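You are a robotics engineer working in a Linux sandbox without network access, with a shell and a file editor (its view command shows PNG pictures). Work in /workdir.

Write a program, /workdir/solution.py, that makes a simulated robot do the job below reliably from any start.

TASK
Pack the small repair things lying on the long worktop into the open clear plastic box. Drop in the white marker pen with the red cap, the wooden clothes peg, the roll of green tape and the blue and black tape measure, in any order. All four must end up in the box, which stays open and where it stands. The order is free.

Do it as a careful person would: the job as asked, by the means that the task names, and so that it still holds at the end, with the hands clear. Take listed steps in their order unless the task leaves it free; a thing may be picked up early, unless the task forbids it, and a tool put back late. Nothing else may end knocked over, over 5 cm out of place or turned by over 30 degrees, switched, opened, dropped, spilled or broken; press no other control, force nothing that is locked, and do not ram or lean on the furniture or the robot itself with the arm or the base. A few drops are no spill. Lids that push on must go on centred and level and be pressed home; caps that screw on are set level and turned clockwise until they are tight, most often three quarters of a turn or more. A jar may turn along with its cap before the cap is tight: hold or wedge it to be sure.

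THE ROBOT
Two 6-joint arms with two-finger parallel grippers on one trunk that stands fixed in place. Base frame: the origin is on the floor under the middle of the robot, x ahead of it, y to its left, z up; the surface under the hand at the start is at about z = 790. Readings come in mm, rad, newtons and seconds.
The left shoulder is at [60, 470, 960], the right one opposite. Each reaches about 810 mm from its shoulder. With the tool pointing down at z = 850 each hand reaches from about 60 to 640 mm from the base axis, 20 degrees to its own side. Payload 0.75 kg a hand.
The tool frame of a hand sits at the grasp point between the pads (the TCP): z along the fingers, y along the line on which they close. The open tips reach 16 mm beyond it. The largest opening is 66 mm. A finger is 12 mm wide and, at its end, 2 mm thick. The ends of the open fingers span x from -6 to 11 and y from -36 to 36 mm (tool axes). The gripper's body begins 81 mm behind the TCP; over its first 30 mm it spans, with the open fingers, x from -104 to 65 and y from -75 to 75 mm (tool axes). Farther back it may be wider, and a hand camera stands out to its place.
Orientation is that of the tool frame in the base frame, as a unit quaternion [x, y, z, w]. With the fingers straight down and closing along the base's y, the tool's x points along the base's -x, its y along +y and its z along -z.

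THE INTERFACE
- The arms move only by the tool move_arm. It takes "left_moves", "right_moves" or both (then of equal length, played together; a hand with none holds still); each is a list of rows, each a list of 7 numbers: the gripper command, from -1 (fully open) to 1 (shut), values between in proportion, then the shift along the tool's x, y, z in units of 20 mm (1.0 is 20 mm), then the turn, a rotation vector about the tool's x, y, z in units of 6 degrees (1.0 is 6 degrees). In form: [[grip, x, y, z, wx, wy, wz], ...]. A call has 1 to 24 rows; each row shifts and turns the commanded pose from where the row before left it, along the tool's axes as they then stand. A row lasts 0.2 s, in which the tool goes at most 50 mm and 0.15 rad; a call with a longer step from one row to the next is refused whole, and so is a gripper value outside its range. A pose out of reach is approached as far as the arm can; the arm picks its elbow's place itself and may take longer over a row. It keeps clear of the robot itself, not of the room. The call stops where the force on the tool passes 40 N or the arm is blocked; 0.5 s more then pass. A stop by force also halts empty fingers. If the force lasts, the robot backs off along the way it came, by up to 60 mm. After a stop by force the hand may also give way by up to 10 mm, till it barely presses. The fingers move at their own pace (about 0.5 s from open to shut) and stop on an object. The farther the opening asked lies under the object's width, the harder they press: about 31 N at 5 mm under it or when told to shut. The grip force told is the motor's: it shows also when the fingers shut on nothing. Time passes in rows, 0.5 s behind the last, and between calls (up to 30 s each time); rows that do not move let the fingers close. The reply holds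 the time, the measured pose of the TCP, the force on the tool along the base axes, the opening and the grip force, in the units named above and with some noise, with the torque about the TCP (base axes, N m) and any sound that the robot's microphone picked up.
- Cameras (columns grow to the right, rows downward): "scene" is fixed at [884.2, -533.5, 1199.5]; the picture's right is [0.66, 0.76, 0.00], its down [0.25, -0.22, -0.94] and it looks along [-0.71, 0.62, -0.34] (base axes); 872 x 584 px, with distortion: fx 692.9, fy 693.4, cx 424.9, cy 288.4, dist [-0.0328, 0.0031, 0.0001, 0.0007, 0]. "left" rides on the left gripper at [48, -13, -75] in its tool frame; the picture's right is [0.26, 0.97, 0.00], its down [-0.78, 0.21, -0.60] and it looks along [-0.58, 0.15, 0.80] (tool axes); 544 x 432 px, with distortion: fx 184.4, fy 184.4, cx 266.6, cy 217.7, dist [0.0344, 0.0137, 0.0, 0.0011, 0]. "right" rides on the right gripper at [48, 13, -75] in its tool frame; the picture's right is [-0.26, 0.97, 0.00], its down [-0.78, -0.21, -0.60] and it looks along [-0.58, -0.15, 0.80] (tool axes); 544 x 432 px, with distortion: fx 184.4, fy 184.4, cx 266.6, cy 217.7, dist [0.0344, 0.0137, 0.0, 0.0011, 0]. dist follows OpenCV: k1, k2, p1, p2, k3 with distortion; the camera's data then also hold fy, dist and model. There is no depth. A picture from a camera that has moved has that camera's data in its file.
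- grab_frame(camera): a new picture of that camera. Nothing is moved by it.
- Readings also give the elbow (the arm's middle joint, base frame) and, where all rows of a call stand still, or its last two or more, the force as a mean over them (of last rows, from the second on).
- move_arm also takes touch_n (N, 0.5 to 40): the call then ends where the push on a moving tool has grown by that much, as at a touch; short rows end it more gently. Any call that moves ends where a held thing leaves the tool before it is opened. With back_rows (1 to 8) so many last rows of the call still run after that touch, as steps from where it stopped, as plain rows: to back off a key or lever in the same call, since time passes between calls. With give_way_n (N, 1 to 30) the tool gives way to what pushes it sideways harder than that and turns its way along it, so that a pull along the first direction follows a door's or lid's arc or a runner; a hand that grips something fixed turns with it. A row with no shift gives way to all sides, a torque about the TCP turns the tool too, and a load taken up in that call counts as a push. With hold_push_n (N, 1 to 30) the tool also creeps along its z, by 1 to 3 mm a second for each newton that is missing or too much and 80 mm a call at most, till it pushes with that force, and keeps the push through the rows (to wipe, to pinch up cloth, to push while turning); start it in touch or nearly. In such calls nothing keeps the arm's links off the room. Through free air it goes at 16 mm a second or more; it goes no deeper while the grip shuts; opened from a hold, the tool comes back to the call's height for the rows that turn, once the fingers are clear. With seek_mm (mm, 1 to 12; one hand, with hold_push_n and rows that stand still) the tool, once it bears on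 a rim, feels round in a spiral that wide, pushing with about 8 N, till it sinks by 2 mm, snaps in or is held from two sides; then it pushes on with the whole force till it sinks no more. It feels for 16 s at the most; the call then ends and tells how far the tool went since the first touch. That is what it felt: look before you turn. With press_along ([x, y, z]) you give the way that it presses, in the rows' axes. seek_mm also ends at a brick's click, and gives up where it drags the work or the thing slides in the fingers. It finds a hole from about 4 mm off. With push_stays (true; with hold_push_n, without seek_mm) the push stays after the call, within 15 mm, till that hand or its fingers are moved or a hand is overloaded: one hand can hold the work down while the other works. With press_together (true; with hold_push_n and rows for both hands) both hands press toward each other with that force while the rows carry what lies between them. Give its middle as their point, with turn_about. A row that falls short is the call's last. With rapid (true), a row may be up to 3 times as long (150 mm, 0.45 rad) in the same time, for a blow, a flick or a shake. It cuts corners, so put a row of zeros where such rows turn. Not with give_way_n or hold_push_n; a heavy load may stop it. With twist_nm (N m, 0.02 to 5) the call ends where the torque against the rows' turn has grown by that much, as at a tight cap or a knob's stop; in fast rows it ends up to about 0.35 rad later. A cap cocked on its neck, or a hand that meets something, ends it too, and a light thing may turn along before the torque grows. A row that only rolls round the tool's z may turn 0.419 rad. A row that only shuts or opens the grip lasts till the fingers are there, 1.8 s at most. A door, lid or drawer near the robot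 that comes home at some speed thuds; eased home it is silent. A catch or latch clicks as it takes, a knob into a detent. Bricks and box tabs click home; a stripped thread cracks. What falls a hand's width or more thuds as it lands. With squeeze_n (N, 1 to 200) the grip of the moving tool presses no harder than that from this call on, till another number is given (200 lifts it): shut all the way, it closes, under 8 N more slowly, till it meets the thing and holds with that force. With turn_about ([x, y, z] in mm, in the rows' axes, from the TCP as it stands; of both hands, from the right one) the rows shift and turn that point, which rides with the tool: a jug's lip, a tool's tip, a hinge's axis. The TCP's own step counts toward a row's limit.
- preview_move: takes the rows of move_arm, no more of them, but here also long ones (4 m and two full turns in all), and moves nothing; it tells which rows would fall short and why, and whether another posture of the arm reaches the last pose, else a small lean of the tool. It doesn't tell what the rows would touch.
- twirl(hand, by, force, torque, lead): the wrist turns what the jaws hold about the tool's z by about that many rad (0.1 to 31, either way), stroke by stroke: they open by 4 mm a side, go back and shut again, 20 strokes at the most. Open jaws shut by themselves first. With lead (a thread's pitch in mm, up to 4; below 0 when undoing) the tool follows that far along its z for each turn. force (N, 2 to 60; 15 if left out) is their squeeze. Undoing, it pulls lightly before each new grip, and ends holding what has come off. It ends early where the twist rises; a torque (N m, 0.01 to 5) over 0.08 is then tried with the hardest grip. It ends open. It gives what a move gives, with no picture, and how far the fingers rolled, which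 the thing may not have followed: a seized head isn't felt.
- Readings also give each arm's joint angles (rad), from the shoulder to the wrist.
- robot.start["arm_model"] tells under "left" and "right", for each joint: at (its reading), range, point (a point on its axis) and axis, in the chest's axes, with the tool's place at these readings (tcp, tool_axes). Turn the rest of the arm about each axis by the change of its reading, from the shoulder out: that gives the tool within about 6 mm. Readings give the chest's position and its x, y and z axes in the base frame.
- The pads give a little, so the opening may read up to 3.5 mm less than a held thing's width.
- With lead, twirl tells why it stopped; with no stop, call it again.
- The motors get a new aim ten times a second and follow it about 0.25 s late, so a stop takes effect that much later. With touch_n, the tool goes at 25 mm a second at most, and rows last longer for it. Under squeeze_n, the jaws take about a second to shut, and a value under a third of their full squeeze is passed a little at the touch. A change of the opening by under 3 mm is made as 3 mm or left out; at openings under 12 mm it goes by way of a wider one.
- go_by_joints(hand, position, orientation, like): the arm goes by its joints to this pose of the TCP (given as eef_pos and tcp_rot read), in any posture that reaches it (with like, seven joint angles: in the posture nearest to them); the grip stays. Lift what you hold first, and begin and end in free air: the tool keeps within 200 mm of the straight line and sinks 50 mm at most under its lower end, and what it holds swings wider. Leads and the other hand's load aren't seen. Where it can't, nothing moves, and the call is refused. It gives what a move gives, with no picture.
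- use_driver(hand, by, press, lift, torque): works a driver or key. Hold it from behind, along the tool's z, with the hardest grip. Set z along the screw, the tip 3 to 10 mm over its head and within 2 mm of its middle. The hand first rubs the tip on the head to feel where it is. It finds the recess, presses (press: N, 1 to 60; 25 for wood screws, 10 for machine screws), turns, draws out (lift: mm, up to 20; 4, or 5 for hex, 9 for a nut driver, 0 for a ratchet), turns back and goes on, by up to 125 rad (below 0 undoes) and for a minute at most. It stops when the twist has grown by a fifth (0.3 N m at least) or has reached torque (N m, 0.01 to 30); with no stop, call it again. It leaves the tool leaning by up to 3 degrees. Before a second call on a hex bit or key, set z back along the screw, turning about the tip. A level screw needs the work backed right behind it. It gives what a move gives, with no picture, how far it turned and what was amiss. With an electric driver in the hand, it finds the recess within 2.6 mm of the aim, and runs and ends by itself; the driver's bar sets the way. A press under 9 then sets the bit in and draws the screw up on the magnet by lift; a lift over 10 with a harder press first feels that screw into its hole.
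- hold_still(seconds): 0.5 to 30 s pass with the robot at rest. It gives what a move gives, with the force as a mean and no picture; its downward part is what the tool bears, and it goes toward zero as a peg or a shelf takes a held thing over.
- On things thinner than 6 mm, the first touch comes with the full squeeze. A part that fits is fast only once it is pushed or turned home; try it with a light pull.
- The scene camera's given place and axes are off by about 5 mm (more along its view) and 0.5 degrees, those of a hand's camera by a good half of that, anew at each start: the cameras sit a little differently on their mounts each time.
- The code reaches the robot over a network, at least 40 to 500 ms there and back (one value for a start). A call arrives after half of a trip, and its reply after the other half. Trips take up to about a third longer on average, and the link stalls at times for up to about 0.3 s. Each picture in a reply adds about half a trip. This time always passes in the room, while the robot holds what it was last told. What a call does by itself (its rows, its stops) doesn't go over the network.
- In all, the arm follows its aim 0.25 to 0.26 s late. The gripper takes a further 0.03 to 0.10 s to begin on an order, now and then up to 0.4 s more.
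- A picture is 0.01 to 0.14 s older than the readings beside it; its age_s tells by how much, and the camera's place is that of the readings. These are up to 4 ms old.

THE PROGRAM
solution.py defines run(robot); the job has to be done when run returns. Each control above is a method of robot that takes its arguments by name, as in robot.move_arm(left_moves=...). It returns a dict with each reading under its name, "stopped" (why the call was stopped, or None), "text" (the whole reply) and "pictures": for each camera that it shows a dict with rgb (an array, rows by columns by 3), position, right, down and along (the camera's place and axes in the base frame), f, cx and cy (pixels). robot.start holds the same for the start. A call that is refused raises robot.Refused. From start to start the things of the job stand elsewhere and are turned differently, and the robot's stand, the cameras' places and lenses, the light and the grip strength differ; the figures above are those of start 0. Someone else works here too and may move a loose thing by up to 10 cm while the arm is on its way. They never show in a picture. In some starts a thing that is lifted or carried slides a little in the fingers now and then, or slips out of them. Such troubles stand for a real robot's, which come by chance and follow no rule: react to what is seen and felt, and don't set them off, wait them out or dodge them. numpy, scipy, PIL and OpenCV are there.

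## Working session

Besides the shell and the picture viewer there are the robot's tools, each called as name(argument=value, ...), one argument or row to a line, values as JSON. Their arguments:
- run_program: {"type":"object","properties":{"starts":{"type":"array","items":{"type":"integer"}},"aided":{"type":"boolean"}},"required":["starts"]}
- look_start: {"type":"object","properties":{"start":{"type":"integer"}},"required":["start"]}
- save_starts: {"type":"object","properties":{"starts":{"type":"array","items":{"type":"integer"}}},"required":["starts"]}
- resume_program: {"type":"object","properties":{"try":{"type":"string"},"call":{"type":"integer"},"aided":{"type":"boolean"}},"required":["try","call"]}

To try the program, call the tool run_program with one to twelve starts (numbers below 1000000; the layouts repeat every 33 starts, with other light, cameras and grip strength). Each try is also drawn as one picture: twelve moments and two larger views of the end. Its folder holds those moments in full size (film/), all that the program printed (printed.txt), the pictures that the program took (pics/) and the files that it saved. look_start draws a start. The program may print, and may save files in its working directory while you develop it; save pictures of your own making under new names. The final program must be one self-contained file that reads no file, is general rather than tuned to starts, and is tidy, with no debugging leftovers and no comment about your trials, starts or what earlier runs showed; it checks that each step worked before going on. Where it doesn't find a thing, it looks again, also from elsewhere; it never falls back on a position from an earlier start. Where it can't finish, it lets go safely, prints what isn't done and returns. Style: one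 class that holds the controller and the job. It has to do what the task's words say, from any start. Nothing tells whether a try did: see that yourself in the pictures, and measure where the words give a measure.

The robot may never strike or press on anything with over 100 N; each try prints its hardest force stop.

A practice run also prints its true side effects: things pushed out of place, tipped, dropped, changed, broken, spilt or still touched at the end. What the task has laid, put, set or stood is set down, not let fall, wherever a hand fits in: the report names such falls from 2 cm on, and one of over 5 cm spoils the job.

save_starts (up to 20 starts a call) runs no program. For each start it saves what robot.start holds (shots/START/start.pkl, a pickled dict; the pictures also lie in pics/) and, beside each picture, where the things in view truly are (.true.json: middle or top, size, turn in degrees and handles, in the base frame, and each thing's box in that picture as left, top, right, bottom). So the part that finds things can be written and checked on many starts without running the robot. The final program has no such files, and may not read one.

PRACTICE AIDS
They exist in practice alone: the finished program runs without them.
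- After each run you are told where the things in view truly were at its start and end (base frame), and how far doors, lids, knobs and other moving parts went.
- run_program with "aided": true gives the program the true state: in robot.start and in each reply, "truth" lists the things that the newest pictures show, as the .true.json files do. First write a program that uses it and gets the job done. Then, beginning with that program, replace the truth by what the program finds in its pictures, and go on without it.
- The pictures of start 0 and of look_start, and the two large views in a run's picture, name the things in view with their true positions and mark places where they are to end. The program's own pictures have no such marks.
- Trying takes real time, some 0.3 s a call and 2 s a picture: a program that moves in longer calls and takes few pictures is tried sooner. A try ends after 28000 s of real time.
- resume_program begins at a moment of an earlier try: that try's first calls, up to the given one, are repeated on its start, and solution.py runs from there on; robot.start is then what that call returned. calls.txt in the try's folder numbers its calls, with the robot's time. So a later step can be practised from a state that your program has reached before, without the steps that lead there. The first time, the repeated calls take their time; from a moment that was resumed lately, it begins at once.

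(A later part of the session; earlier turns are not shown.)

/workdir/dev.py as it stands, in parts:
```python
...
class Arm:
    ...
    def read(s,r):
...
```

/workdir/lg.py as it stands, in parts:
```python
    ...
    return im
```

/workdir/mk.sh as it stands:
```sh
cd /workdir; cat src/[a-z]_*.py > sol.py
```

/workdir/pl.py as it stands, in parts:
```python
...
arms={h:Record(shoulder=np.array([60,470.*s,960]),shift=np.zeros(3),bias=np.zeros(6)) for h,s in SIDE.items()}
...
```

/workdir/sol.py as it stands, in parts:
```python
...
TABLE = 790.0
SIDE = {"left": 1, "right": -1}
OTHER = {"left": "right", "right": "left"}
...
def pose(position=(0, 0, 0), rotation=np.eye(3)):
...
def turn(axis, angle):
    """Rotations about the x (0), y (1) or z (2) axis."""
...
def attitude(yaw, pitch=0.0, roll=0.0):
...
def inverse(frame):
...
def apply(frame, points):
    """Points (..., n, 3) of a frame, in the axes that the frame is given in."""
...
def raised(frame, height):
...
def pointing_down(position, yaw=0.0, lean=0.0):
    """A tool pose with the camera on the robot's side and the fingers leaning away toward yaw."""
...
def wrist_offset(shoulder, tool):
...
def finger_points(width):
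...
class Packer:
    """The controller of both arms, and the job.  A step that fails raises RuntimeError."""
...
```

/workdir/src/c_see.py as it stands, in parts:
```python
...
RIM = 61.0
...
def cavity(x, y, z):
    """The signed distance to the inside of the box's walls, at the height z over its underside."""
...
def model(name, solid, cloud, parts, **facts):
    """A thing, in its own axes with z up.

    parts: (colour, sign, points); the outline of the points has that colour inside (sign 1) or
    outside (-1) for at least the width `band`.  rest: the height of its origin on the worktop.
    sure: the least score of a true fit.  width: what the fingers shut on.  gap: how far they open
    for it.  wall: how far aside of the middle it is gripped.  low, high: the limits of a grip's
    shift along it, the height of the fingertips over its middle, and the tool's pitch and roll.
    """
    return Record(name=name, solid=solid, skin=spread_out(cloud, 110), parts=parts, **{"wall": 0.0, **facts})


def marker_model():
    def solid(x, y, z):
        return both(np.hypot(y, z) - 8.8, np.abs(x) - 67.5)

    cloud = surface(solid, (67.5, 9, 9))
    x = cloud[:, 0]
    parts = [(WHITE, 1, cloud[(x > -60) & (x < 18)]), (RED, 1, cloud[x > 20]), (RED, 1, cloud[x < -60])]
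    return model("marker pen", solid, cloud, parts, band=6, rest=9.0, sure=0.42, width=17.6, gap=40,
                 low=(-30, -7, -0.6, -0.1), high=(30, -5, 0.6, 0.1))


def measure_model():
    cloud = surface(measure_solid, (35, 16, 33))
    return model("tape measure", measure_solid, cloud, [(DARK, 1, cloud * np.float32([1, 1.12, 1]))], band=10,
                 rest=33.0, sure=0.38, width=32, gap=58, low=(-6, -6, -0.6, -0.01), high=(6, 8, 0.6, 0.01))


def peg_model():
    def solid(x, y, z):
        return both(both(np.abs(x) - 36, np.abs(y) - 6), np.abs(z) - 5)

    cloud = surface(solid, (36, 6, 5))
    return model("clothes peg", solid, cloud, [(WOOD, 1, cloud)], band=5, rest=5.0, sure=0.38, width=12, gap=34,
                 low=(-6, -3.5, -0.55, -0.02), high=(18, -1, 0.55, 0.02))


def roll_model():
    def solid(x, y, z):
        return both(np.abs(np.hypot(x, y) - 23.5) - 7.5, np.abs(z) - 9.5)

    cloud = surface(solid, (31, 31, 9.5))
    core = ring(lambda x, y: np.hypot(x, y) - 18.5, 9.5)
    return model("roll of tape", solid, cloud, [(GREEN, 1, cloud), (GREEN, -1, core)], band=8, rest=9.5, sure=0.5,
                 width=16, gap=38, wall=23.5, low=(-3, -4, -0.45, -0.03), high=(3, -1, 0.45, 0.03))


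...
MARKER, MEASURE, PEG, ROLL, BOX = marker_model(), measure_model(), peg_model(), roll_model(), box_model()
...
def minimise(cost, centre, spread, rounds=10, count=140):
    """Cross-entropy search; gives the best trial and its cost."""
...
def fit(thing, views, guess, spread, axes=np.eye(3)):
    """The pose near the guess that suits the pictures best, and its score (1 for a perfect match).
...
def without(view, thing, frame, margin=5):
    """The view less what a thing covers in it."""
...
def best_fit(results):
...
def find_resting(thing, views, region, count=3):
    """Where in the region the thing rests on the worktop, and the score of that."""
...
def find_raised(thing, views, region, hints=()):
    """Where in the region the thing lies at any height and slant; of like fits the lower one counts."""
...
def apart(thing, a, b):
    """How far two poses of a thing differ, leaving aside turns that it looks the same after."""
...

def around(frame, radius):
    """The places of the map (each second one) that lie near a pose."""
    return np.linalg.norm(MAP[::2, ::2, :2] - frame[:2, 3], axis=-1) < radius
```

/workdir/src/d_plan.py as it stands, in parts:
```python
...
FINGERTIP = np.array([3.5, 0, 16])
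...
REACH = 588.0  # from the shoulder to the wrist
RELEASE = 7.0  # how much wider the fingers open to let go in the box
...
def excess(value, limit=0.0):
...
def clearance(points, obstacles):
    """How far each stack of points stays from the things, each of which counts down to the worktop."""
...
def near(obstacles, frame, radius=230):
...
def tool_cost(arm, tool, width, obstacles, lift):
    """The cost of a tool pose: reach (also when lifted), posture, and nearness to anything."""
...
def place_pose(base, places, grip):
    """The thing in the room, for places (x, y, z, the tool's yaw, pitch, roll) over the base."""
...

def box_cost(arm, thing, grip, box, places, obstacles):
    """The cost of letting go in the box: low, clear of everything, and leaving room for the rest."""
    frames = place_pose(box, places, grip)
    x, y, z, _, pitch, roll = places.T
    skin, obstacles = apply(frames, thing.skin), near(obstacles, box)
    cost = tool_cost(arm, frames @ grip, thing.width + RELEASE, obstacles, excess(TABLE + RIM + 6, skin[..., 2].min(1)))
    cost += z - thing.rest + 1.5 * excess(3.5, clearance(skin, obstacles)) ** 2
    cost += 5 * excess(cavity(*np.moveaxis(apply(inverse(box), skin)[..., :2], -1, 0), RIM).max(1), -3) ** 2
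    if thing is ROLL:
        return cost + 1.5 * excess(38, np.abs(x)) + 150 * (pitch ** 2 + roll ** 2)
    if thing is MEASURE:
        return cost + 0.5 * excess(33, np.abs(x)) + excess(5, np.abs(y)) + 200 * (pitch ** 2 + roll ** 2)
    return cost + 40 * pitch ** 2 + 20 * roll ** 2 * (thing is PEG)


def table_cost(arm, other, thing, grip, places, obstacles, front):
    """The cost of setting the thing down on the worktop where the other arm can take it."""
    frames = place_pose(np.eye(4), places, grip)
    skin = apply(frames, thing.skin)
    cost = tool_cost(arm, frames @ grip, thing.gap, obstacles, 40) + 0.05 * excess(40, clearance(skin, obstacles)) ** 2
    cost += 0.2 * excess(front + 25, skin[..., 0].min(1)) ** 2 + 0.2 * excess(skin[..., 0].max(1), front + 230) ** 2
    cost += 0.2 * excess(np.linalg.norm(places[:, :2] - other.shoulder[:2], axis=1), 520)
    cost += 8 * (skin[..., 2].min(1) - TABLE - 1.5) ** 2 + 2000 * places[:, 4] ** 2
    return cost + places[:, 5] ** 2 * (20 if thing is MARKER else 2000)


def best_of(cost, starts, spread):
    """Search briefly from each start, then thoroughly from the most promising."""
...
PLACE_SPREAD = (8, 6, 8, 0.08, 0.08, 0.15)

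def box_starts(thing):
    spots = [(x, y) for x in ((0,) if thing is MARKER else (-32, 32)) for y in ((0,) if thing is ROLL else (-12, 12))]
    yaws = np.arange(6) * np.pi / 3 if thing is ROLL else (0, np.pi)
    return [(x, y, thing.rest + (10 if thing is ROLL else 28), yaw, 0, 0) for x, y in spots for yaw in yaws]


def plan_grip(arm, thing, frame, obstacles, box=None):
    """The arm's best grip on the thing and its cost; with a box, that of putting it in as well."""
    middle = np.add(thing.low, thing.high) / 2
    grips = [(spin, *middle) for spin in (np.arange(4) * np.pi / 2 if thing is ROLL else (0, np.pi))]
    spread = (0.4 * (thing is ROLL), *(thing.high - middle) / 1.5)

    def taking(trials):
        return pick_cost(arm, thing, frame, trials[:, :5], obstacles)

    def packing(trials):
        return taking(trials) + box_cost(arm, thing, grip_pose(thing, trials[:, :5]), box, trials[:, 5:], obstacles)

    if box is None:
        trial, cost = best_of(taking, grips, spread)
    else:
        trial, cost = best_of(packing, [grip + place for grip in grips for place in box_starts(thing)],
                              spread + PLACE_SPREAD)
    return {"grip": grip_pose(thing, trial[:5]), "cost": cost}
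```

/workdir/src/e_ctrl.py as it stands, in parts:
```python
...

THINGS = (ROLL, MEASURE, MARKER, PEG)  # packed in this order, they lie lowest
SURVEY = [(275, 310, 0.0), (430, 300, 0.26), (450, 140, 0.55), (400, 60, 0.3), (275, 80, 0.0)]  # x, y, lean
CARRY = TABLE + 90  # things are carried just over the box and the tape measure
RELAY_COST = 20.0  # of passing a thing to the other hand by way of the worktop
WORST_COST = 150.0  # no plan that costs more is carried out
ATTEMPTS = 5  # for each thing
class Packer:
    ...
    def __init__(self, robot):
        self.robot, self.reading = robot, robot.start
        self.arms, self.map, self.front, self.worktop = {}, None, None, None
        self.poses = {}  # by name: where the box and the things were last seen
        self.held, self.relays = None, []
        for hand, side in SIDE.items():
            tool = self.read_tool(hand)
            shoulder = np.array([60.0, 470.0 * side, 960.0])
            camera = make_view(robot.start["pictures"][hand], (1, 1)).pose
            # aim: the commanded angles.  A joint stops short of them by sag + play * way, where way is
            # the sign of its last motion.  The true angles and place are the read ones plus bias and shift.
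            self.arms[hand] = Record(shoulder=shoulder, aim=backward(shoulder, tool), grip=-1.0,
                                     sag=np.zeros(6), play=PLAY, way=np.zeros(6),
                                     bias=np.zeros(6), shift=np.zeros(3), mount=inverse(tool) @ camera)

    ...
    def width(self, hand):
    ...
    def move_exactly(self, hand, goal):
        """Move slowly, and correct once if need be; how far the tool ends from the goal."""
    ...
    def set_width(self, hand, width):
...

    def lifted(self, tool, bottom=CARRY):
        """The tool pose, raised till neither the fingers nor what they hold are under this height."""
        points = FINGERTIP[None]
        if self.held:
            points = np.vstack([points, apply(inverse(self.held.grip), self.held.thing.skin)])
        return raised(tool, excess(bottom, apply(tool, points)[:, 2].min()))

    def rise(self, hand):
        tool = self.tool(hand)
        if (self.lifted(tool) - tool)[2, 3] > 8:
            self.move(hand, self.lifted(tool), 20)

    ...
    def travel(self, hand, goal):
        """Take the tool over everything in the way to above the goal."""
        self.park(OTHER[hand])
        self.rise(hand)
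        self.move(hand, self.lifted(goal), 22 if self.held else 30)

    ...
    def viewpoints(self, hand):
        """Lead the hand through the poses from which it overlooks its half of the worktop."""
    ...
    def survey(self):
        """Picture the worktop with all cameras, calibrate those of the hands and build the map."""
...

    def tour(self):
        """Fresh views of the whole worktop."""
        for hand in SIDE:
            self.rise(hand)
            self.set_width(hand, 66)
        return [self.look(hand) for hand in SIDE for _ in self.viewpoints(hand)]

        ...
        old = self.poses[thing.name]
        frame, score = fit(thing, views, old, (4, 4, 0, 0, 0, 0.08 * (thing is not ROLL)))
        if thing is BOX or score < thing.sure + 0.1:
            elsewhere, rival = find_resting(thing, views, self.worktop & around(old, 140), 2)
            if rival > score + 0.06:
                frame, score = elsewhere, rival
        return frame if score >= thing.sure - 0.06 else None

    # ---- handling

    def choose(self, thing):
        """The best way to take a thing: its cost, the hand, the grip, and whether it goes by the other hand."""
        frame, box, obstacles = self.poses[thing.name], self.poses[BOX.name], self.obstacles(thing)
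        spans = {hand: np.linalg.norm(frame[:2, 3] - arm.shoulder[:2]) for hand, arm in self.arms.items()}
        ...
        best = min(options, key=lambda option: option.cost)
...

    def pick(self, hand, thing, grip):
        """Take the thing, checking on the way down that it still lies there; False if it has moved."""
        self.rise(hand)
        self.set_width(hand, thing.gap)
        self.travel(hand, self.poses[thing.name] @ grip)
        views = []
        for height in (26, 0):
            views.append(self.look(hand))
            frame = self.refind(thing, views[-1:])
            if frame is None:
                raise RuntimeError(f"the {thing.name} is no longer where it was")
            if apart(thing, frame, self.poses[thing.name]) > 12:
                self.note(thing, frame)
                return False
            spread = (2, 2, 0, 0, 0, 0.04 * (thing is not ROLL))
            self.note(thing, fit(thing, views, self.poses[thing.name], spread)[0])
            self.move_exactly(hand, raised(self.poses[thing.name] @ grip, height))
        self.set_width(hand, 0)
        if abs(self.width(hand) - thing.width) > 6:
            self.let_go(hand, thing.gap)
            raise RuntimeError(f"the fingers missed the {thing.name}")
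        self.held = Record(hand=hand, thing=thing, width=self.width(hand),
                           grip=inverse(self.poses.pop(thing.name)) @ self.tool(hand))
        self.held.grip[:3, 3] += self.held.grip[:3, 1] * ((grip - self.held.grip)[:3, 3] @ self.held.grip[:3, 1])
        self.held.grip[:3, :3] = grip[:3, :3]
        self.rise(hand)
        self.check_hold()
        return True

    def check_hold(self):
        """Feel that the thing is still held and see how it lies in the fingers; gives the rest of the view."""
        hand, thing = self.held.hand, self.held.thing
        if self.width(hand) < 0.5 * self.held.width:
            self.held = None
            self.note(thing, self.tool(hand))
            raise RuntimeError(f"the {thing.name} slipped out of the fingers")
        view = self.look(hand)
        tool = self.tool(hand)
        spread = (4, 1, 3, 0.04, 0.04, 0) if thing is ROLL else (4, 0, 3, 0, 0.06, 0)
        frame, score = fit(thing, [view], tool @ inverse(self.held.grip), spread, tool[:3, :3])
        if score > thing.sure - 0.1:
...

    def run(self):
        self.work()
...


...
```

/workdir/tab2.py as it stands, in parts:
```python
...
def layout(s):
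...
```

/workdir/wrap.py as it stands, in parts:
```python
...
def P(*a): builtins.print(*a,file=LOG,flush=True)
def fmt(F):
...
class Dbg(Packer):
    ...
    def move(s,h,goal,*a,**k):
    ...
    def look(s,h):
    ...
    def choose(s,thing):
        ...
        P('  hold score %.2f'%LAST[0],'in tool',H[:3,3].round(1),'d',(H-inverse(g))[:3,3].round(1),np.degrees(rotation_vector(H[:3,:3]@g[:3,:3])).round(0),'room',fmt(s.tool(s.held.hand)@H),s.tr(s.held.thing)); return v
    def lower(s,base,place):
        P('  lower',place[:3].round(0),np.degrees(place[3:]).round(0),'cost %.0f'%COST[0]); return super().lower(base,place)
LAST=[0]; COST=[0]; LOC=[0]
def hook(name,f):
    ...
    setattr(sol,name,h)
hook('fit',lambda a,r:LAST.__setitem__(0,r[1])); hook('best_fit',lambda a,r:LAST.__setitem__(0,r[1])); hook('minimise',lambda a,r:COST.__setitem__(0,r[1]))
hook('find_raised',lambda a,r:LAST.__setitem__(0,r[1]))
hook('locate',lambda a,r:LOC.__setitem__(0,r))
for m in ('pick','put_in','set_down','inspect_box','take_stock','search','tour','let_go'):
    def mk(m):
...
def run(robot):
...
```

View /workdir/runs/014_start1/film.png

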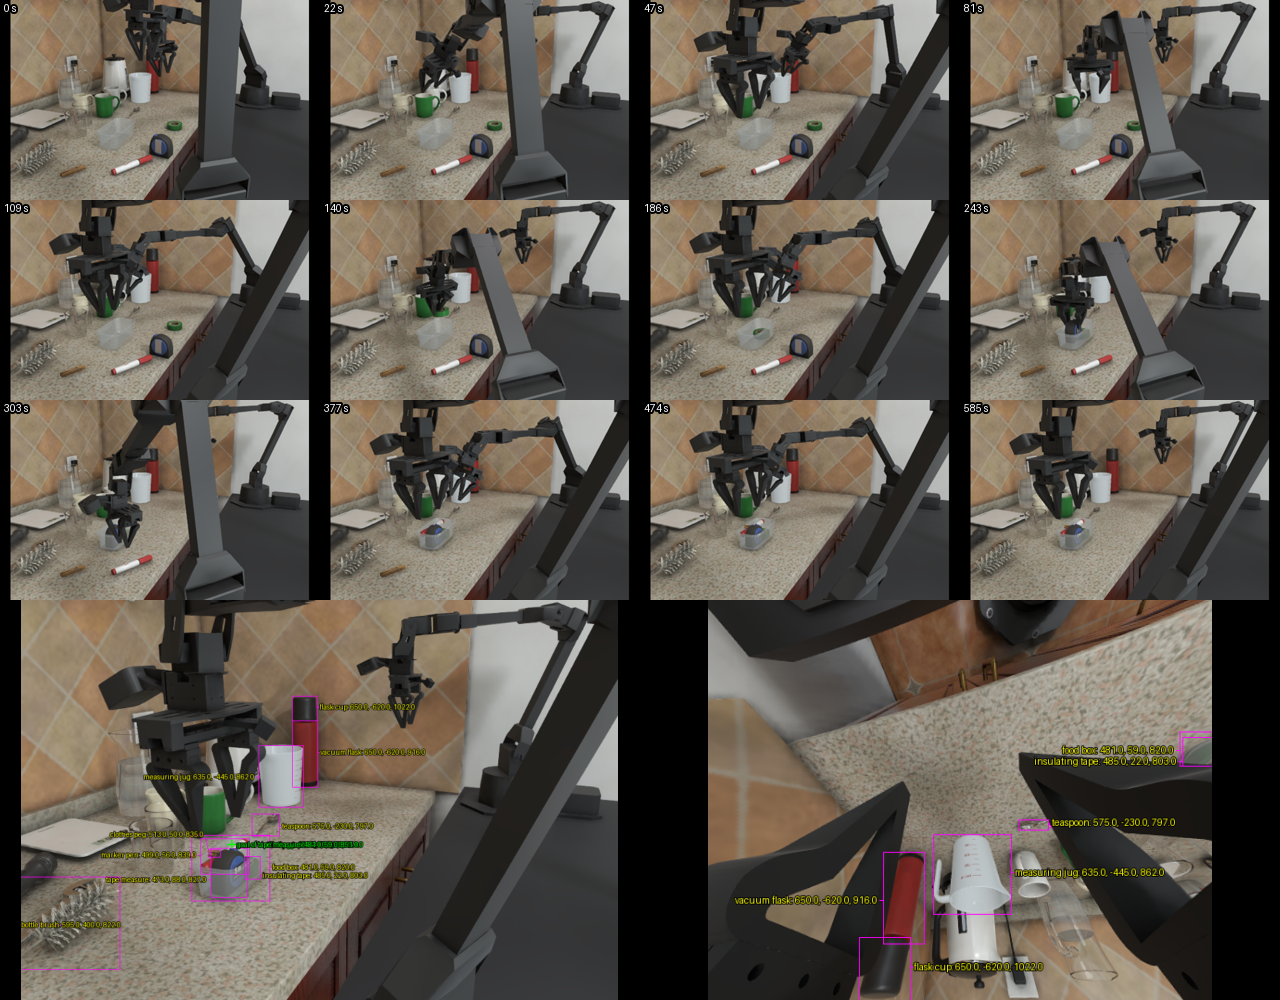

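```bash
cd /workdir; cp -r src src_old2; python - <<'EOF'
import re
def sub(f,a,b):
    s=open('src/'+f).read(); assert s.count(a)==1,(f,a,s.count(a)); open('src/'+f,'w').write(s.replace(a,b))
# models
sub('c_see.py','''    shift along it, the height of the fingertips over its middle, and the tool's pitch and roll.
''','''    shift along it, the height of the fingertips over its middle, and the tool's pitch and roll.
    fall: how far it drops in the box.  berth: how far it is kept from the box's walls till then.
''')
sub('c_see.py','low=(-30, -7, -0.6, -0.1), high=(30, -5, 0.6, 0.1))','low=(-30, -7, -0.6, -0.1), high=(30, -5, 0.6, 0.1), fall=22, berth=5)')
sub('c_see.py','''rest=33.0, sure=0.38, width=32, gap=58, low=(-6, -6, -0.6, -0.01), high=(6, 8, 0.6, 0.01))''','''rest=33.0, sure=0.38, width=32, gap=58,
                 low=(-6, -6, -0.6, -0.01), high=(6, 8, 0.6, 0.01), fall=10, berth=1)''')
sub('c_see.py','high=(18, -1, 0.55, 0.02))','high=(18, -1, 0.55, 0.02), fall=12, berth=5)')
sub('c_see.py','''width=16, gap=38, wall=23.5, low=(-3, -4, -0.45, -0.03), high=(3, -1, 0.45, 0.03))''','''width=16, gap=38, wall=23.5,
                 low=(-3, -4, -0.45, -0.03), high=(3, -1, 0.45, 0.03), fall=9, berth=1)''')
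sub('c_see.py','''def around(frame, radius):''','''def has_moved(thing, views, old, new, score):
    """Whether a new fit is far enough from the old pose, and enough better, to be believed."""
    return apart(thing, old, new) > 5 and score > fit(thing, views, old, np.zeros(6))[1] + 0.1


def around(frame, radius):''')
# planning
s=open('src/d_plan.py').read()
a=s.index('def box_cost'); b=s.index('def table_cost')
s=s[:a]+'''def box_cost(arm, thing, grip, box, places, obstacles):
    """The cost of dropping the thing on a place in the box: low, clear of everything, leaving room for the rest."""
    frames = place_pose(box, places, grip)
    x, y, z, _, pitch, roll = places.T
    landed, obstacles = apply(frames, thing.skin), near(obstacles, box)
    held = landed + np.float32([0, 0, thing.fall])
    cost = tool_cost(arm, raised(frames, thing.fall) @ grip, thing.width + RELEASE, obstacles,
                     excess(TABLE + RIM + 6, held[..., 2].min(1)))
    cost += z - thing.rest + 1.5 * excess(0.5, clearance(landed, obstacles)) ** 2
    cost += sum(excess(thing.berth if other is BOX else 5, clearance(held, [(other, at)])) ** 2 for other, at in obstacles)
    cost += 5 * excess(cavity(*np.moveaxis(apply(inverse(box), held)[..., :2], -1, 0), RIM).max(1), -3) ** 2
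    if thing is ROLL:
        return cost + 3 * excess(39, np.abs(x)) + 150 * (pitch ** 2 + roll ** 2)
    if thing is MEASURE:
        return cost + 0.5 * excess(33, np.abs(x)) + 1.5 * excess(8, np.abs(y)) + 200 * (pitch ** 2 + roll ** 2)
    return cost + 80 * pitch ** 2 + 20 * roll ** 2


'''+s[b:]
a=s.index('def box_starts'); b=s.index('def plan_grip')
s=s[:a]+'''def box_starts(thing):
    any_way = thing is ROLL or thing is PEG
    spots = [(x, y) for x in ((0,) if thing is MARKER else (-35, 35)) for y in ((0,) if any_way else (-14, 14))]
    yaws = np.arange(1, 12, 2) * np.pi / 6 if any_way else (0, np.pi)
    return [(x, y, 15 if thing is ROLL else 40, yaw, 0, 0) for x, y in spots for yaw in yaws]


'''+s[b:]
open('src/d_plan.py','w').write(s)
# controller
sub('e_ctrl.py','THINGS = (ROLL, MEASURE, MARKER, PEG)','THINGS = (ROLL, MEASURE, PEG, MARKER)')
s=open('src/e_ctrl.py').read()
a=s.index('    def tour(self)'); 
s=s[:a]+'''    def clear_view(self, hand):
        """Raise the hand and, if it is empty, open its fingers out of the camera's way."""
        self.rise(hand)
        if self.arms[hand].grip > -1 and not (self.held and self.held.hand == hand):
            self.set_width(hand, 66)

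    def tour(self):
        """Fresh views of the whole worktop."""
        for hand in SIDE:
            self.clear_view(hand)
        return [self.look(hand) for hand in SIDE for _ in self.viewpoints(hand)]

    def look_closely(self, frame, first="left"):
        """Views from as steeply above this pose as each hand gets, if it gets near at all."""
        views = []
        for hand in (first, OTHER[first]):
            shoulder = self.arms[hand].shoulder
            x, y = frame[:2, 3] - shoulder[:2]
            if np.hypot(x, y) > 760:
                continue
            self.clear_view(hand)
            tools = pointing_down((*frame[:2, 3], TABLE + 25), np.arctan2(y, x), np.arange(0, 0.7, 0.05))
            for aside in (50, -50):
                choices = tools @ pose((-28, aside, -165))
                too_far = excess(np.linalg.norm(wrist_offset(shoulder, choices), axis=1), REACH - 15)
                self.travel(hand, choices[too_far.argmin()])
                views.append(self.past_load(hand, self.look(hand)))
        return views

    def past_load(self, hand, view):
        """The view less what the hand holds."""
        if self.held and self.held.hand == hand:
            return without(view, self.held.thing, self.tool(hand) @ inverse(self.held.grip), 9)
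        return view

    # ---- keeping track

    def note(self, thing, frame):
        """Keep a new pose; what lies in the box goes along with it."""
        if thing is BOX and BOX.name in self.poses:
            old = self.poses[BOX.name]
            if frame[:3, 0] @ old[:3, 0] < 0:
                frame = frame @ pose(rotation=turn(2, np.pi))
            for content in list(filter(self.packed, THINGS)):
                self.poses[content.name] = frame @ inverse(old) @ self.poses[content.name]
        if thing is MARKER or thing is PEG:
            x, y, z = frame[:3, 0]
            frame = pose(frame[:3, 3], attitude(np.arctan2(y, x), -np.arcsin(z)))
        self.poses[thing.name] = frame
        self.unseen.discard(thing.name)

    def packed(self, thing):
        """Whether the thing was last seen inside the box's walls, with its middle under the rim."""
        if thing.name not in self.poses or BOX.name not in self.poses:
            return False
        x, y, z = (inverse(self.poses[BOX.name]) @ self.poses[thing.name])[:3, 3]
        return z < RIM - 2 and cavity(x, y, RIM) < 0

    def obstacles(self, thing):
        return [(other, self.poses[other.name]) for other in (BOX, *THINGS)
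                if other is not thing and other.name in self.poses]

    def beside_box(self, views):
        return [without(view, BOX, self.poses[BOX.name]) for view in views] if BOX.name in self.poses else views

    def find_box(self, near_to, first="left"):
        """Look closely for the box about this pose; gives the views, or None if it isn't there."""
        views = self.look_closely(near_to, first)
        frame, score = best_fit([fit(BOX, views, near_to, (4, 4, 0, 0, 0, 0.08)),
                                 find_resting(BOX, views, self.worktop & around(near_to, 150))])
        if score < BOX.sure:
            return None
        self.note(BOX, frame)
        return views if apart(BOX, frame, near_to) < 50 else self.find_box(frame, first)

    def take_stock(self, views):
        """Find the box and the things beside it in views of the whole worktop; look closer where in doubt."""
        self.find_box(find_resting(BOX, views, self.worktop)[0])
        views = self.beside_box(views)
        for thing in THINGS:
            if self.packed(thing) and thing.name not in self.unseen:
                continue
            frame, score = find_resting(thing, views, self.worktop)
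            if self.packed(thing):
                self.search(thing, [frame] if score > thing.sure - 0.1 else [])
            elif score > thing.sure + 0.1:
                self.note(thing, frame)
            else:
                self.search(thing, [frame, self.poses.pop(thing.name, None), self.poses.get(BOX.name)])

    def search(self, thing, places):
        """Look closely at these places, one after the other, till the thing is found."""
        for place in (place for place in places if place is not None):
            views = self.look_closely(place)
            frame, score = find_resting(thing, self.beside_box(views), self.worktop & around(place, 200))
            if score < thing.sure and place is self.poses.get(BOX.name):
                frame, score = find_raised(thing, views, around(place, 80))
            if score >= thing.sure:
                return self.note(thing, frame)

    def refind(self, thing, view):
        """The pose of a thing that someone may have moved a little, and its score."""
        old = self.poses[thing.name]
        frame, score = fit(thing, [view], old, (4, 4, 0, 0, 0, 0.08 * (thing is not ROLL)))
        if thing is BOX or score < thing.sure + 0.1:
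            elsewhere, rival = find_resting(thing, [view], self.worktop & around(old, 140), 2)
            if rival > score + 0.06:
                return elsewhere, rival
        return frame, score

'''+s[s.index('    # ---- handling'):]
a=s.index('    def pick(self')
s=s[:a]+'''    def pick(self, hand, thing, grip):
        """Take the thing, checking on the way down that it still lies there; False if it has moved."""
        self.rise(hand)
        self.set_width(hand, thing.gap)
        self.travel(hand, self.poses[thing.name] @ grip)
        views = []
        for height in (26, 0):
            views.append(self.look(hand))
            frame, score = self.refind(thing, views[-1])
            if score < thing.sure - 0.06:
                raise RuntimeError(f"the {thing.name} is no longer where it was")
            if apart(thing, frame, self.poses[thing.name]) > 12:
                self.note(thing, frame)
                return False
            spread = (2, 2, 0, 0, 0, 0.04 * (thing is not ROLL))
            self.note(thing, fit(thing, views, self.poses[thing.name], spread)[0])
            self.move_exactly(hand, raised(self.poses[thing.name] @ grip, height))
        self.set_width(hand, 0)
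        if abs(self.width(hand) - thing.width) > 6:
            self.let_go(hand, thing.gap)
            raise RuntimeError(f"the fingers missed the {thing.name}")
        # The closing fingers centre the thing; along their other two axes it stays where it was.
        off = (inverse(grip) @ inverse(self.poses.pop(thing.name)) @ self.tool(hand))[:3, 3] * (1, 0, 1)
        self.held = Record(hand=hand, thing=thing, width=self.width(hand), grip=grip @ pose(off))
        self.rise(hand)
        self.check_hold()
        return True

    def check_hold(self):
        """Feel that the thing is still held and see whether it has slid in the fingers; gives the rest of the view."""
        hand, thing = self.held.hand, self.held.thing
        if self.width(hand) < 0.5 * self.held.width:
            self.poses[thing.name], self.held = raised(self.tool(hand), RIM), None
            raise RuntimeError(f"the {thing.name} slipped out of the fingers")
        view = self.look(hand)
        tool = self.tool(hand)
        old = tool @ inverse(self.held.grip)
        frame, score = best_fit(fit(thing, [view], tool @ swing @ inverse(self.held.grip), (4, 0, 3, 0, 0.06, 0), tool[:3, :3])
                                for swing in pose(FINGERTIP) @ pose(rotation=turn(1, SWINGS)) @ pose(-FINGERTIP))
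        if score > thing.sure - 0.1 and has_moved(thing, [view], old, frame, score):
            self.held.grip = inverse(frame) @ tool
        return self.past_load(hand, view)

    def lower(self, goal):
        """Take the held thing straight down till the tool has this pose; False if something is in the way."""
        hand = self.held.hand
        top = (self.lifted(goal, TABLE + RIM + 10) - goal)[2, 3]
        for height in [top] * (top > 24) + [14]:
            if self.move_exactly(hand, raised(goal, height)) > 12:
                return False
            self.look(hand)
        return self.move(hand, goal, 8) < 14

    def let_go(self, hand, width):
        self.set_width(hand, width)
        self.held = None
        self.move(hand, raised(self.tool(hand) @ pose((0, 0, -20)), 12), 10)
        self.rise(hand)

    def set_down(self):
        """Set the held thing down on a free part of the worktop that both arms reach."""
        hand, thing = self.held.hand, self.held.thing
        starts = [(x, y, TABLE + thing.rest + 1.5, yaw, 0, 0) for x in self.front + np.array([70, 140])
                  for y in (-150, -75, 0, 75, 150) for yaw in np.arange(4) * np.pi / 2]

        def cost(places):
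            return table_cost(self.arms[hand], self.arms[OTHER[hand]], thing, self.held.grip, places,
                              self.obstacles(thing), self.front)

        place, _ = best_of(cost, starts, (20, 20, 1, 0.3, 0.02, 0.05))
        self.travel(hand, place_pose(np.eye(4), place, self.held.grip) @ self.held.grip)
        self.check_hold()
        place, _ = minimise(cost, place, (3, 3, 1, 0.03, 0.02, 0.03))
        self.lower(place_pose(np.eye(4), place, self.held.grip) @ self.held.grip)
        self.relays.append(thing.name)
        frame = self.tool(hand) @ inverse(self.held.grip)
        self.let_go(hand, thing.gap)
        self.search(thing, [frame])

    def put_in(self):
        """Carry the held thing into the box and let it go there; gives its pose then, or None if it can't."""
        hand, thing = self.held.hand, self.held.thing
        for _ in range(4):
            box, grip = self.poses[BOX.name], self.held.grip
            place, cost = best_of(lambda places: box_cost(self.arms[hand], thing, grip, box, places, self.obstacles(thing)),
                                  box_starts(thing), PLACE_SPREAD)
            if cost > WORST_COST:
                break
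            goal = raised(place_pose(box, place, grip), thing.fall) @ grip
            self.travel(hand, goal)
            view = self.check_hold()
            if self.held.grip is not grip:
                continue
            if not has_moved(BOX, [view], box, *self.refind(BOX, view)) and self.lower(goal):
                frame = self.tool(hand) @ inverse(grip)
                self.let_go(hand, self.width(hand) + RELEASE + 1)
                return frame
            if not self.find_box(box, hand):
                break
        return None

    def inspect_box(self, hand, newest, release):
        """See how the things lie in the box, now that the newest was let go there."""
        views = self.find_box(self.poses[BOX.name], hand)
        if not views:
            raise RuntimeError("the box is no longer where it was")
        box = self.poses[BOX.name]
        for thing in list(filter(self.packed, THINGS)):
            frame, score = fit(thing, views, self.poses[thing.name], (3, 5, 3, 0.1, 0.1, 0.1))
            if score > thing.sure:
                self.note(thing, frame)
        fallen = [raised(release, -newest.fall * share) for share in (0.3, 1, 1.7)]
        frame, score = best_fit([find_raised(newest, views, around(box, 70), fallen),
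                                 find_resting(newest, self.beside_box(views), self.worktop & around(box, 200), 2)])
        if score > newest.sure - 0.1:
            self.note(newest, frame)
        else:
            self.note(newest, fallen[1])
            self.unseen.add(newest.name)

    def pack(self, thing):
        """Take the thing one step toward the box: into it, or to where the other hand can get it."""
        if BOX.name not in self.poses or thing.name not in self.poses:
            raise RuntimeError(f"the {thing.name if BOX.name in self.poses else BOX.name} wasn't found")
        plan = self.choose(thing)
        if plan.cost > WORST_COST:
            raise RuntimeError(f"there is no safe way to get the {thing.name} into the box")
        if not self.pick(plan.hand, thing, plan.grip):
            return
        release = None if plan.relay else self.put_in()
        if release is None:
            self.set_down()
        else:
            self.inspect_box(plan.hand, thing, release)

    def work(self):
        """Pack thing after thing, till each was seen in the box or at least isn't seen anywhere else."""
        self.take_stock(self.survey())
        tries, checked = {thing.name: 0 for thing in THINGS}, False
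        while True:
            todo = [thing for thing in THINGS if not self.packed(thing) and tries[thing.name] < 2 * ATTEMPTS]
            if not todo and (checked or not self.unseen):
                return
            checked = not todo
            if todo:
                thing = min(todo, key=lambda thing: tries[thing.name] // ATTEMPTS)
                tries[thing.name] += 1
                try:
                    self.pack(thing)
                    continue
                except RuntimeError as reason:
                    print(f"Looking again: {reason}.")
                    tries[thing.name] += 1
            self.take_stock(self.tour())

'''+s[s.index('    def run(self)'):]
s=s.replace('''        self.held, self.relays = None, []
''','''        self.unseen = set()  # the names of things that were let go in the box but are hidden there
        self.held, self.relays = None, []
''')
s=s.replace('''RELAY_COST = 20.0''','''SWINGS = np.array([0, -0.25, 0.25, -0.5, 0.5])  # how far a held thing may have turned between the pads
RELAY_COST = 20.0''')
s=s.replace('''        if self.held:
            points = np.vstack''','''        if self.held and self.held.hand == hand:
            points = np.vstack''').replace('def lifted(self, tool, bottom=CARRY)','def lifted(self, hand, tool, bottom=CARRY)')
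s=s.replace('self.lifted(tool)','self.lifted(hand, tool)').replace('self.lifted(goal','self.lifted(hand, goal')
open('src/e_ctrl.py','w').write(s)
s=open('wrap.py').read()
a=s.index('    def lower('); b=s.index('LAST=[0]')
s=s[:a]+'''    def lower(s,goal):
        P('  lower',fmt(inverse(s.poses['box'])@goal@inverse(s.held.grip)),'tool',fmt(goal),'cost %.0f'%COST[0]); return super().lower(goal)
'''+s[b:]
s=s.replace("hook('minimise',lambda a,r:COST.__setitem__(0,r[1]))","hook('best_of',lambda a,r:COST.__setitem__(0,r[1]))")
s=s.replace("'take_stock','search'","'take_stock','find_box','search'")
s=s.replace("hook('locate'","hook('has_moved',lambda a,r:P('  has_moved',a[0].name,r,'apart %.1f score %.2f old %.2f'%(apart(a[0],a[2],a[3]),a[4],LAST[0])) if apart(a[0],a[2],a[3])>5 or a[0] is BOX else 0)\nhook('locate'")
open('wrap.py','w').write(s)
EOF
sh mk.sh; cat pl.py; cat tab2.py | head -30
```

```text
from lg import *
from tab2 import layout
import time,sys
N={'marker pen':MARKER,'tape measure':MEASURE,'clothes peg':PEG,'insulating tape':ROLL,'food box':BOX}
arms={h:Record(shoulder=np.array([60,470.*s,960]),shift=np.zeros(3),bias=np.zeros(6)) for h,s in SIDE.items()}
for s in eval(sys.argv[1]):
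    L=layout(s); W={n:pose((*L[n]['centre'][:2],790+T.rest),attitude(np.radians(L[n]['yaw']))) for n,T in N.items()}
    box=W['food box']; out=f'{s:2d} '; t0=time.time()
    for n,T in list(N.items())[:4]:
        obs=[(N[k],F) for k,F in W.items() if k!=n]; res=[]
        for h,a in arms.items():
            F=W[n]; relay=np.linalg.norm(F[:2,3]-a.shoulder[:2])>700
            if relay: F=pose((340,-70*SIDE[h]*-1,790+T.rest),attitude(0.))
            tr,c=plan_packing(a,T,F,box,[o for o in obs if not relay or np.linalg.norm((o[1]-box)[:2,3])<70])
            res.append((c+15*relay,h[0].upper() if relay else h[0],tr,c))
        res.sort(key=lambda r:r[0]); _,h,tr,c=res[0]
        G=grip_pose(T,tr[:5]*((0,1,1,1,1) if T is ROLL else 1)); P=place_pose(box,tr[5:]); tool=P@G
        fc=clearance(apply(tool[None],finger_points(T.width+RELEASE)),obs)[0]; sk=clearance(apply(P[None],T.skin),obs)[0]
        d=np.arange(0,50,1.); fall=d[np.argmax(clearance(apply(raised(P,-d),T.skin),obs)<0)]
        W[n]=raised(P,-fall+1)
        out+=f"| {h}{c:3.0f}({res[1][3]:3.0f}) {tr[5]:3.0f},{tr[6]:3.0f} h{tr[7]-T.rest-2:2.0f} f{fall:2.0f} l{np.degrees(np.arccos(-tool[2,2])):2.0f} c{fc:.0f}/{sk:.0f} "
    print(out,round(time.time()-t0),flush=True)
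import json,numpy as np
L=np.array([60,470]);R=np.array([60,-470])
def layout(s):
    th={}
    for c in ['scene','left','right']:
        for t in json.load(open(f'shots/{s}/pics/000_{c}.true.json'))['things']:
            th[t['name']]=t
    return th
if __name__=='__main__':
  for s in range(33):
    th=layout(s)
    o=f'{s:2d} '
    for n in ['food box','marker pen','clothes peg','insulating tape','tape measure']:
        c=np.array(th[n]['centre'][:2])
        o+=f"{n[:6]} L{np.linalg.norm(c-L):4.0f} R{np.linalg.norm(c-R):4.0f} "
        if n=='food box':
            a=[(np.degrees(np.arctan2(*(c-S)[::-1]))-th[n]['yaw']+90)%180-90 for S in (L,R)]
            o+='(%3.0f %3.0f)'%tuple(a)
        o+='| '
    print(o)
```

```bash
cd /workdir; cat > pl.py <<'EOF'
from lg import *
from tab2 import layout
import time,sys
N={'insulating tape':ROLL,'tape measure':MEASURE,'clothes peg':PEG,'marker pen':MARKER,'food box':BOX}
for s in eval(sys.argv[1]):
    L=layout(s); P=Packer.__new__(Packer)
    P.arms={h:Record(shoulder=np.array([60,470.*k,960]),shift=np.zeros(3),bias=np.zeros(6)) for h,k in SIDE.items()}
    P.poses={T.name:pose((*L[n]['centre'][:2],790+T.rest),attitude(np.radians(L[n]['yaw']))) for n,T in N.items()}
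    P.relays=[]; P.front=min(F[0,3] for F in P.poses.values())-60; box=P.poses['box']; out=f'{s:2d} '; t0=time.time()
    for T in THINGS:
        tag=''
        while True:
            o=P.choose(T); tag+=o.hand[0]; a=P.arms[o.hand]; obs=P.obstacles(T)
            if not o.relay: break
            starts=[(x,y,TABLE+T.rest+1.5,yaw,0,0) for x in P.front+np.array([70,140]) for y in(-150,-75,0,75,150) for yaw in np.arange(4)*np.pi/2]
            pl,c=best_of(lambda p:table_cost(a,P.arms[OTHER[o.hand]],T,o.grip,p,obs,P.front),starts,(20,20,1,.3,.02,.05))
            F=place_pose(np.eye(4),pl,o.grip); P.poses[T.name]=pose((*F[:2,3],790+T.rest),attitude(np.arctan2(F[1,0],F[0,0]))); P.relays.append(T.name)
        G=o.grip; pl,c=best_of(lambda p:box_cost(a,T,G,box,p,obs),box_starts(T),PLACE_SPREAD)
        H=raised(place_pose(box,pl,G),T.fall); tool=H@G
        fc=clearance(apply(tool[None],finger_points(T.width+RELEASE)),obs)[0]; sk=clearance(apply(H[None],T.skin),obs)[0]
        d=np.arange(0,60,1.); fall=d[np.argmax(clearance(apply(raised(H,-d),T.skin),obs)<-0.5)]
        F=raised(H,-fall+2)
        if T in (ROLL,MEASURE): F=pose((*F[:2,3],794+T.rest),attitude(np.arctan2(F[1,0],F[0,0])))
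        P.poses[T.name]=F
        out+=f"|{tag:>3}{o.cost:3.0f} {pl[0]:3.0f},{pl[1]:3.0f} z{pl[2]+T.fall:2.0f}>{F[2,3]-790:2.0f} t{np.degrees(np.arccos(H[2,2])):2.0f} l{np.degrees(np.arccos(-tool[2,2])):2.0f} c{fc:.0f}/{sk:.0f}"
    print(out,round(time.time()-t0),flush=True)
EOF
sed -i 's/if T in (ROLL,MEASURE)/if T is ROLL or T is MEASURE/' pl.py
(OMP_NUM_THREADS=1 python pl.py "range(0,16)" > /tmp/p1.txt 2>&1 &) ; OMP_NUM_THREADS=1 python pl.py "range(16,33)" > /tmp/p2.txt 2>&1; sleep 20; cat /tmp/p1.txt /tmp/p2.txt
```

```text
 0 |  r 21 -40,  1 z26>14 t12 l18 c5/1|  r 23  32, -8 z52>37 t 2 l31 c4/2|  l 28 -37, -0 z41>30 t 9 l 9 c4/5|  l 37  -4, 21 z66>45 t 8 l10 c4/5 9
 1 |  l 24 -39, -2 z21>14 t 0 l23 c4/1|  l  4  33,  8 z45>37 t 0 l 1 c5/2|  l 29 -21, -5 z41>30 t10 l 9 c6/5|  l 39  -0,-19 z66>45 t 8 l11 c6/5 12
 2 |  r 23 -40,  1 z27>14 t12 l23 c4/1|  l  4  33,  8 z45>37 t 0 l 0 c5/2|  l132 -36,  2 z40>29 t 0 l14 c5/5|  l 30  -4,-20 z52>31 t15 l11 c4/4 14
 3 |  r 24 -40, -0 z27>14 t13 l19 c4/1|  l 11  33, -8 z46>37 t 2 l25 c7/2|  l 27 -31, 10 z41>30 t 4 l 5 c5/5|  l 37  -3, 21 z66>45 t 3 l 6 c4/5 10
 4 |  r  7  39, -2 z22>14 t 2 l14 c5/1|  l  8 -33,  8 z45>37 t 1 l19 c4/2|  l 45  37, -2 z47>36 t16 l34 c4/5|  l 52   2,-19 z64>43 t14 l32 c5/5 10
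 5 | rl  4 -39,  1 z21>14 t 0 l 5 c16/1|  l  4  34, -8 z45>37 t 0 l 1 c5/2|  l 27 -33,  2 z40>29 t 0 l10 c11/7|  l 35  -4, 17 z65>44 t 2 l 5 c5/5 16
 6 |  r  4 -39,  1 z21>14 t 0 l 8 c11/1|  r  5  33,  8 z46>37 t 1 l 6 c4/2| lr 26 -35,  5 z40>29 t 2 l10 c7/5|  l 48  -7,-17 z66>39 t 8 l31 c4/5 13
 7 |  r 27  39,  1 z28>14 t14 l19 c5/1|  l 23 -31,  5 z48>37 t 5 l30 c8/1|  l 30  35, -7 z41>30 t11 l12 c4/5|  l 44   5,-24 z71>49 t 8 l13 c4/5 10
 8 |  r  3 -39, -1 z21>14 t 0 l 1 c10/1|  r 23  33,  8 z45>37 t 0 l30 c5/2| lr 27 -35,  3 z40>29 t 0 l 2 c10/5| lr 31  -4,-19 z56>35 t11 l12 c4/5 15
 9 |  r  6  39,  2 z21>14 t 1 l 4 c5/1|  r  7 -33,  8 z45>37 t 0 l20 c4/3|  l 28  35, -8 z41>30 t10 l10 c5/5|  l 38   1,-19 z66>45 t 7 l10 c5/5 9
10 |  r  3 -39,  0 z21>14 t 0 l 3 c17/1|  l  5  33,  8 z45>37 t 0 l 9 c6/2|  l204 -36, -3 z44>33 t 8 l34 c6/5|  l 39  -5,-18 z59>38 t10 l22 c4/5 13
11 |  r 19  40,  0 z26>14 t10 l14 c4/1|  r 12 -31, -8 z46>37 t 1 l30 c5/2|  l 35  34,  9 z43>32 t21 l26 c4/5|  l 46   4, 18 z67>46 t27 l29 c9/5 10
12 |  r  3 -39,  1 z21>14 t 0 l 0 c12/1|  r  6  33, -9 z45>37 t 0 l13 c7/1|  l 28 -25,  6 z41>30 t 2 l18 c5/5|  l 38  -3, 19 z65>44 t10 l10 c4/5 12
13 |  r  3  39, -2 z21>14 t 0 l 1 c10/1|  r  5 -33, -8 z45>37 t 0 l 9 c4/2|  l 36  24, 11 z43>31 t26 l26 c5/5|  l 47   5, 17 z67>46 t26 l26 c7/5 9
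14 | rl 16  39, -0 z25>14 t 9 l20 c8/1|  l 18 -29,  8 z48>37 t 6 l30 c8/2|  l 29  36, -7 z41>30 t11 l11 c4/5|  l 41   4,-22 z67>45 t11 l15 c4/5 14
15 | rl  3  39, -1 z20>14 t 0 l 1 c16/1|  r 29  36, -9 z67>37 t 2 l23 c10/2|  l  6 -28, -3 z22> 9 t 3 l 5 c4/5|  l 25  -2, 19 z50>28 t12 l14 c4/4 13
16 |  r 16  39,  2 z26>14 t10 l13 c5/1|  r 13 -30, -8 z46>37 t 2 l28 c6/2| lr 28  37,  1 z41>30 t10 l10 c5/5|  l 53   3, 21 z67>46 t32 l36 c8/5 12
17 |  r  3  39, -1 z21>14 t 0 l 1 c16/1|  r  5 -33, -8 z45>37 t 0 l11 c4/2| lr 24  32,  3 z40>29 t 0 l 0 c7/7|  l 46   4, 17 z65>44 t31 l33 c5/5 12
18 |  r  5 -39,  1 z22>14 t 2 l 8 c7/1|  l  7  33,  8 z46>37 t 1 l14 c4/2|  l 36 -30, -5 z42>31 t21 l22 c4/8|  l 45  -5,-15 z67>46 t16 l21 c6/5 11
19 |  r  6  39, -2 z22>14 t 2 l10 c6/1|  l 28 -37,  8 z50>37 t 5 l37 c4/2| lr 26  17, -5 z40>29 t 2 l12 c7/5| lr 37   3,-20 z65>44 t 8 l 5 c4/5 16
20 |  r  3 -39, -1 z21>14 t 0 l 0 c14/1|  r  4  33,  8 z45>37 t 0 l 0 c5/2|  l 33 -26, -2 z43>32 t19 l20 c4/5|  l 40  -4,-17 z67>46 t14 l18 c4/5 11
21 | rl 28  39, -2 z28>14 t13 l21 c4/2|  r 22 -34, -8 z47>37 t 4 l34 c4/1|  l 31  32, -1 z42>31 t19 l20 c5/9|  l 42   3, 17 z66>45 t18 l21 c5/5 15
22 |  r 15  39, -1 z25>14 t 8 l20 c4/1|  l  3 -33,  8 z45>37 t 0 l 3 c5/2|  l 26  23, -5 z40>29 t 0 l12 c5/7|  l 36   1,-19 z65>44 t 1 l 6 c5/6 12
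23 | rl  6  39, -2 z21>14 t 1 l 9 c9/1|  l 10 -32, -8 z46>37 t 1 l22 c4/2|  l 26  30, -4 z40>29 t 0 l 6 c10/6|  l 35   3, 20 z63>42 t 5 l13 c5/5 15
24 |  r  3  39, -0 z21>14 t 0 l 1 c15/2|  r  5 -33,  8 z45>37 t 0 l12 c5/2|  l 33  27, -5 z43>31 t 8 l23 c4/5|  l 39   4,-18 z66>43 t 6 l15 c4/5 9
25 |  r 30  39,  1 z30>14 t11 l30 c4/1|  l  3 -33,  8 z45>37 t 0 l 0 c4/3|  l 28  18, -7 z41>30 t 7 l 7 c5/5|  l 36   0,-21 z65>44 t 3 l 5 c5/5 10
26 |  r 19 -39, -2 z26>14 t10 l21 c4/1|  l 17  32, -8 z46>37 t 4 l30 c10/2|  l 45 -26, -3 z48>32 t12 l33 c4/5|  l 45  -5, 18 z68>37 t18 l23 c4/5 10
27 |  r  3  39,  0 z21>14 t 0 l 3 c16/1|  r  5 -33, -8 z45>37 t 0 l13 c4/2| lr 25  33, -3 z40>29 t 0 l 7 c11/7| lr 37   2, 21 z64>43 t 2 l 5 c5/5 15
28 |  r  3 -39,  1 z21>14 t 0 l 1 c16/1|  r 11  34, -8 z45>37 t 0 l21 c5/2|  l 54 -36, -8 z55>33 t32 l33 c4/5|  l 58  -6, 15 z70>44 t32 l34 c4/5 9
29 |  r  3  39, -1 z21>14 t 0 l 1 c16/1|  r  5 -33, -8 z45>37 t 0 l11 c4/2|  r 29  30,  7 z40>29 t 0 l16 c9/7|  l 42   4, 18 z65>44 t24 l27 c5/5 10
30 |  r  7  39, -1 z22>14 t 3 l11 c4/1|  l  7 -33, -8 z45>37 t 0 l16 c4/2|  l 37  25,  6 z43>32 t24 l27 c4/5|  l 48   3, 19 z67>46 t18 l23 c4/5 11
31 |  r 21  39, -1 z26>14 t11 l18 c4/2|  r 31 -33,  8 z55>37 t 7 l27 c4/2|  l 45  34,  1 z47>35 t27 l31 c4/5|  l 55   5,-22 z72>51 t21 l30 c4/5 10
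32 |  r 13  39, -2 z25>14 t 8 l14 c10/1|  l  6 -33, -8 z46>37 t 2 l 9 c4/2|  l 28  32, -2 z41>30 t12 l14 c5/5|  l 40   3, 19 z65>44 t17 l15 c4/5 8
```

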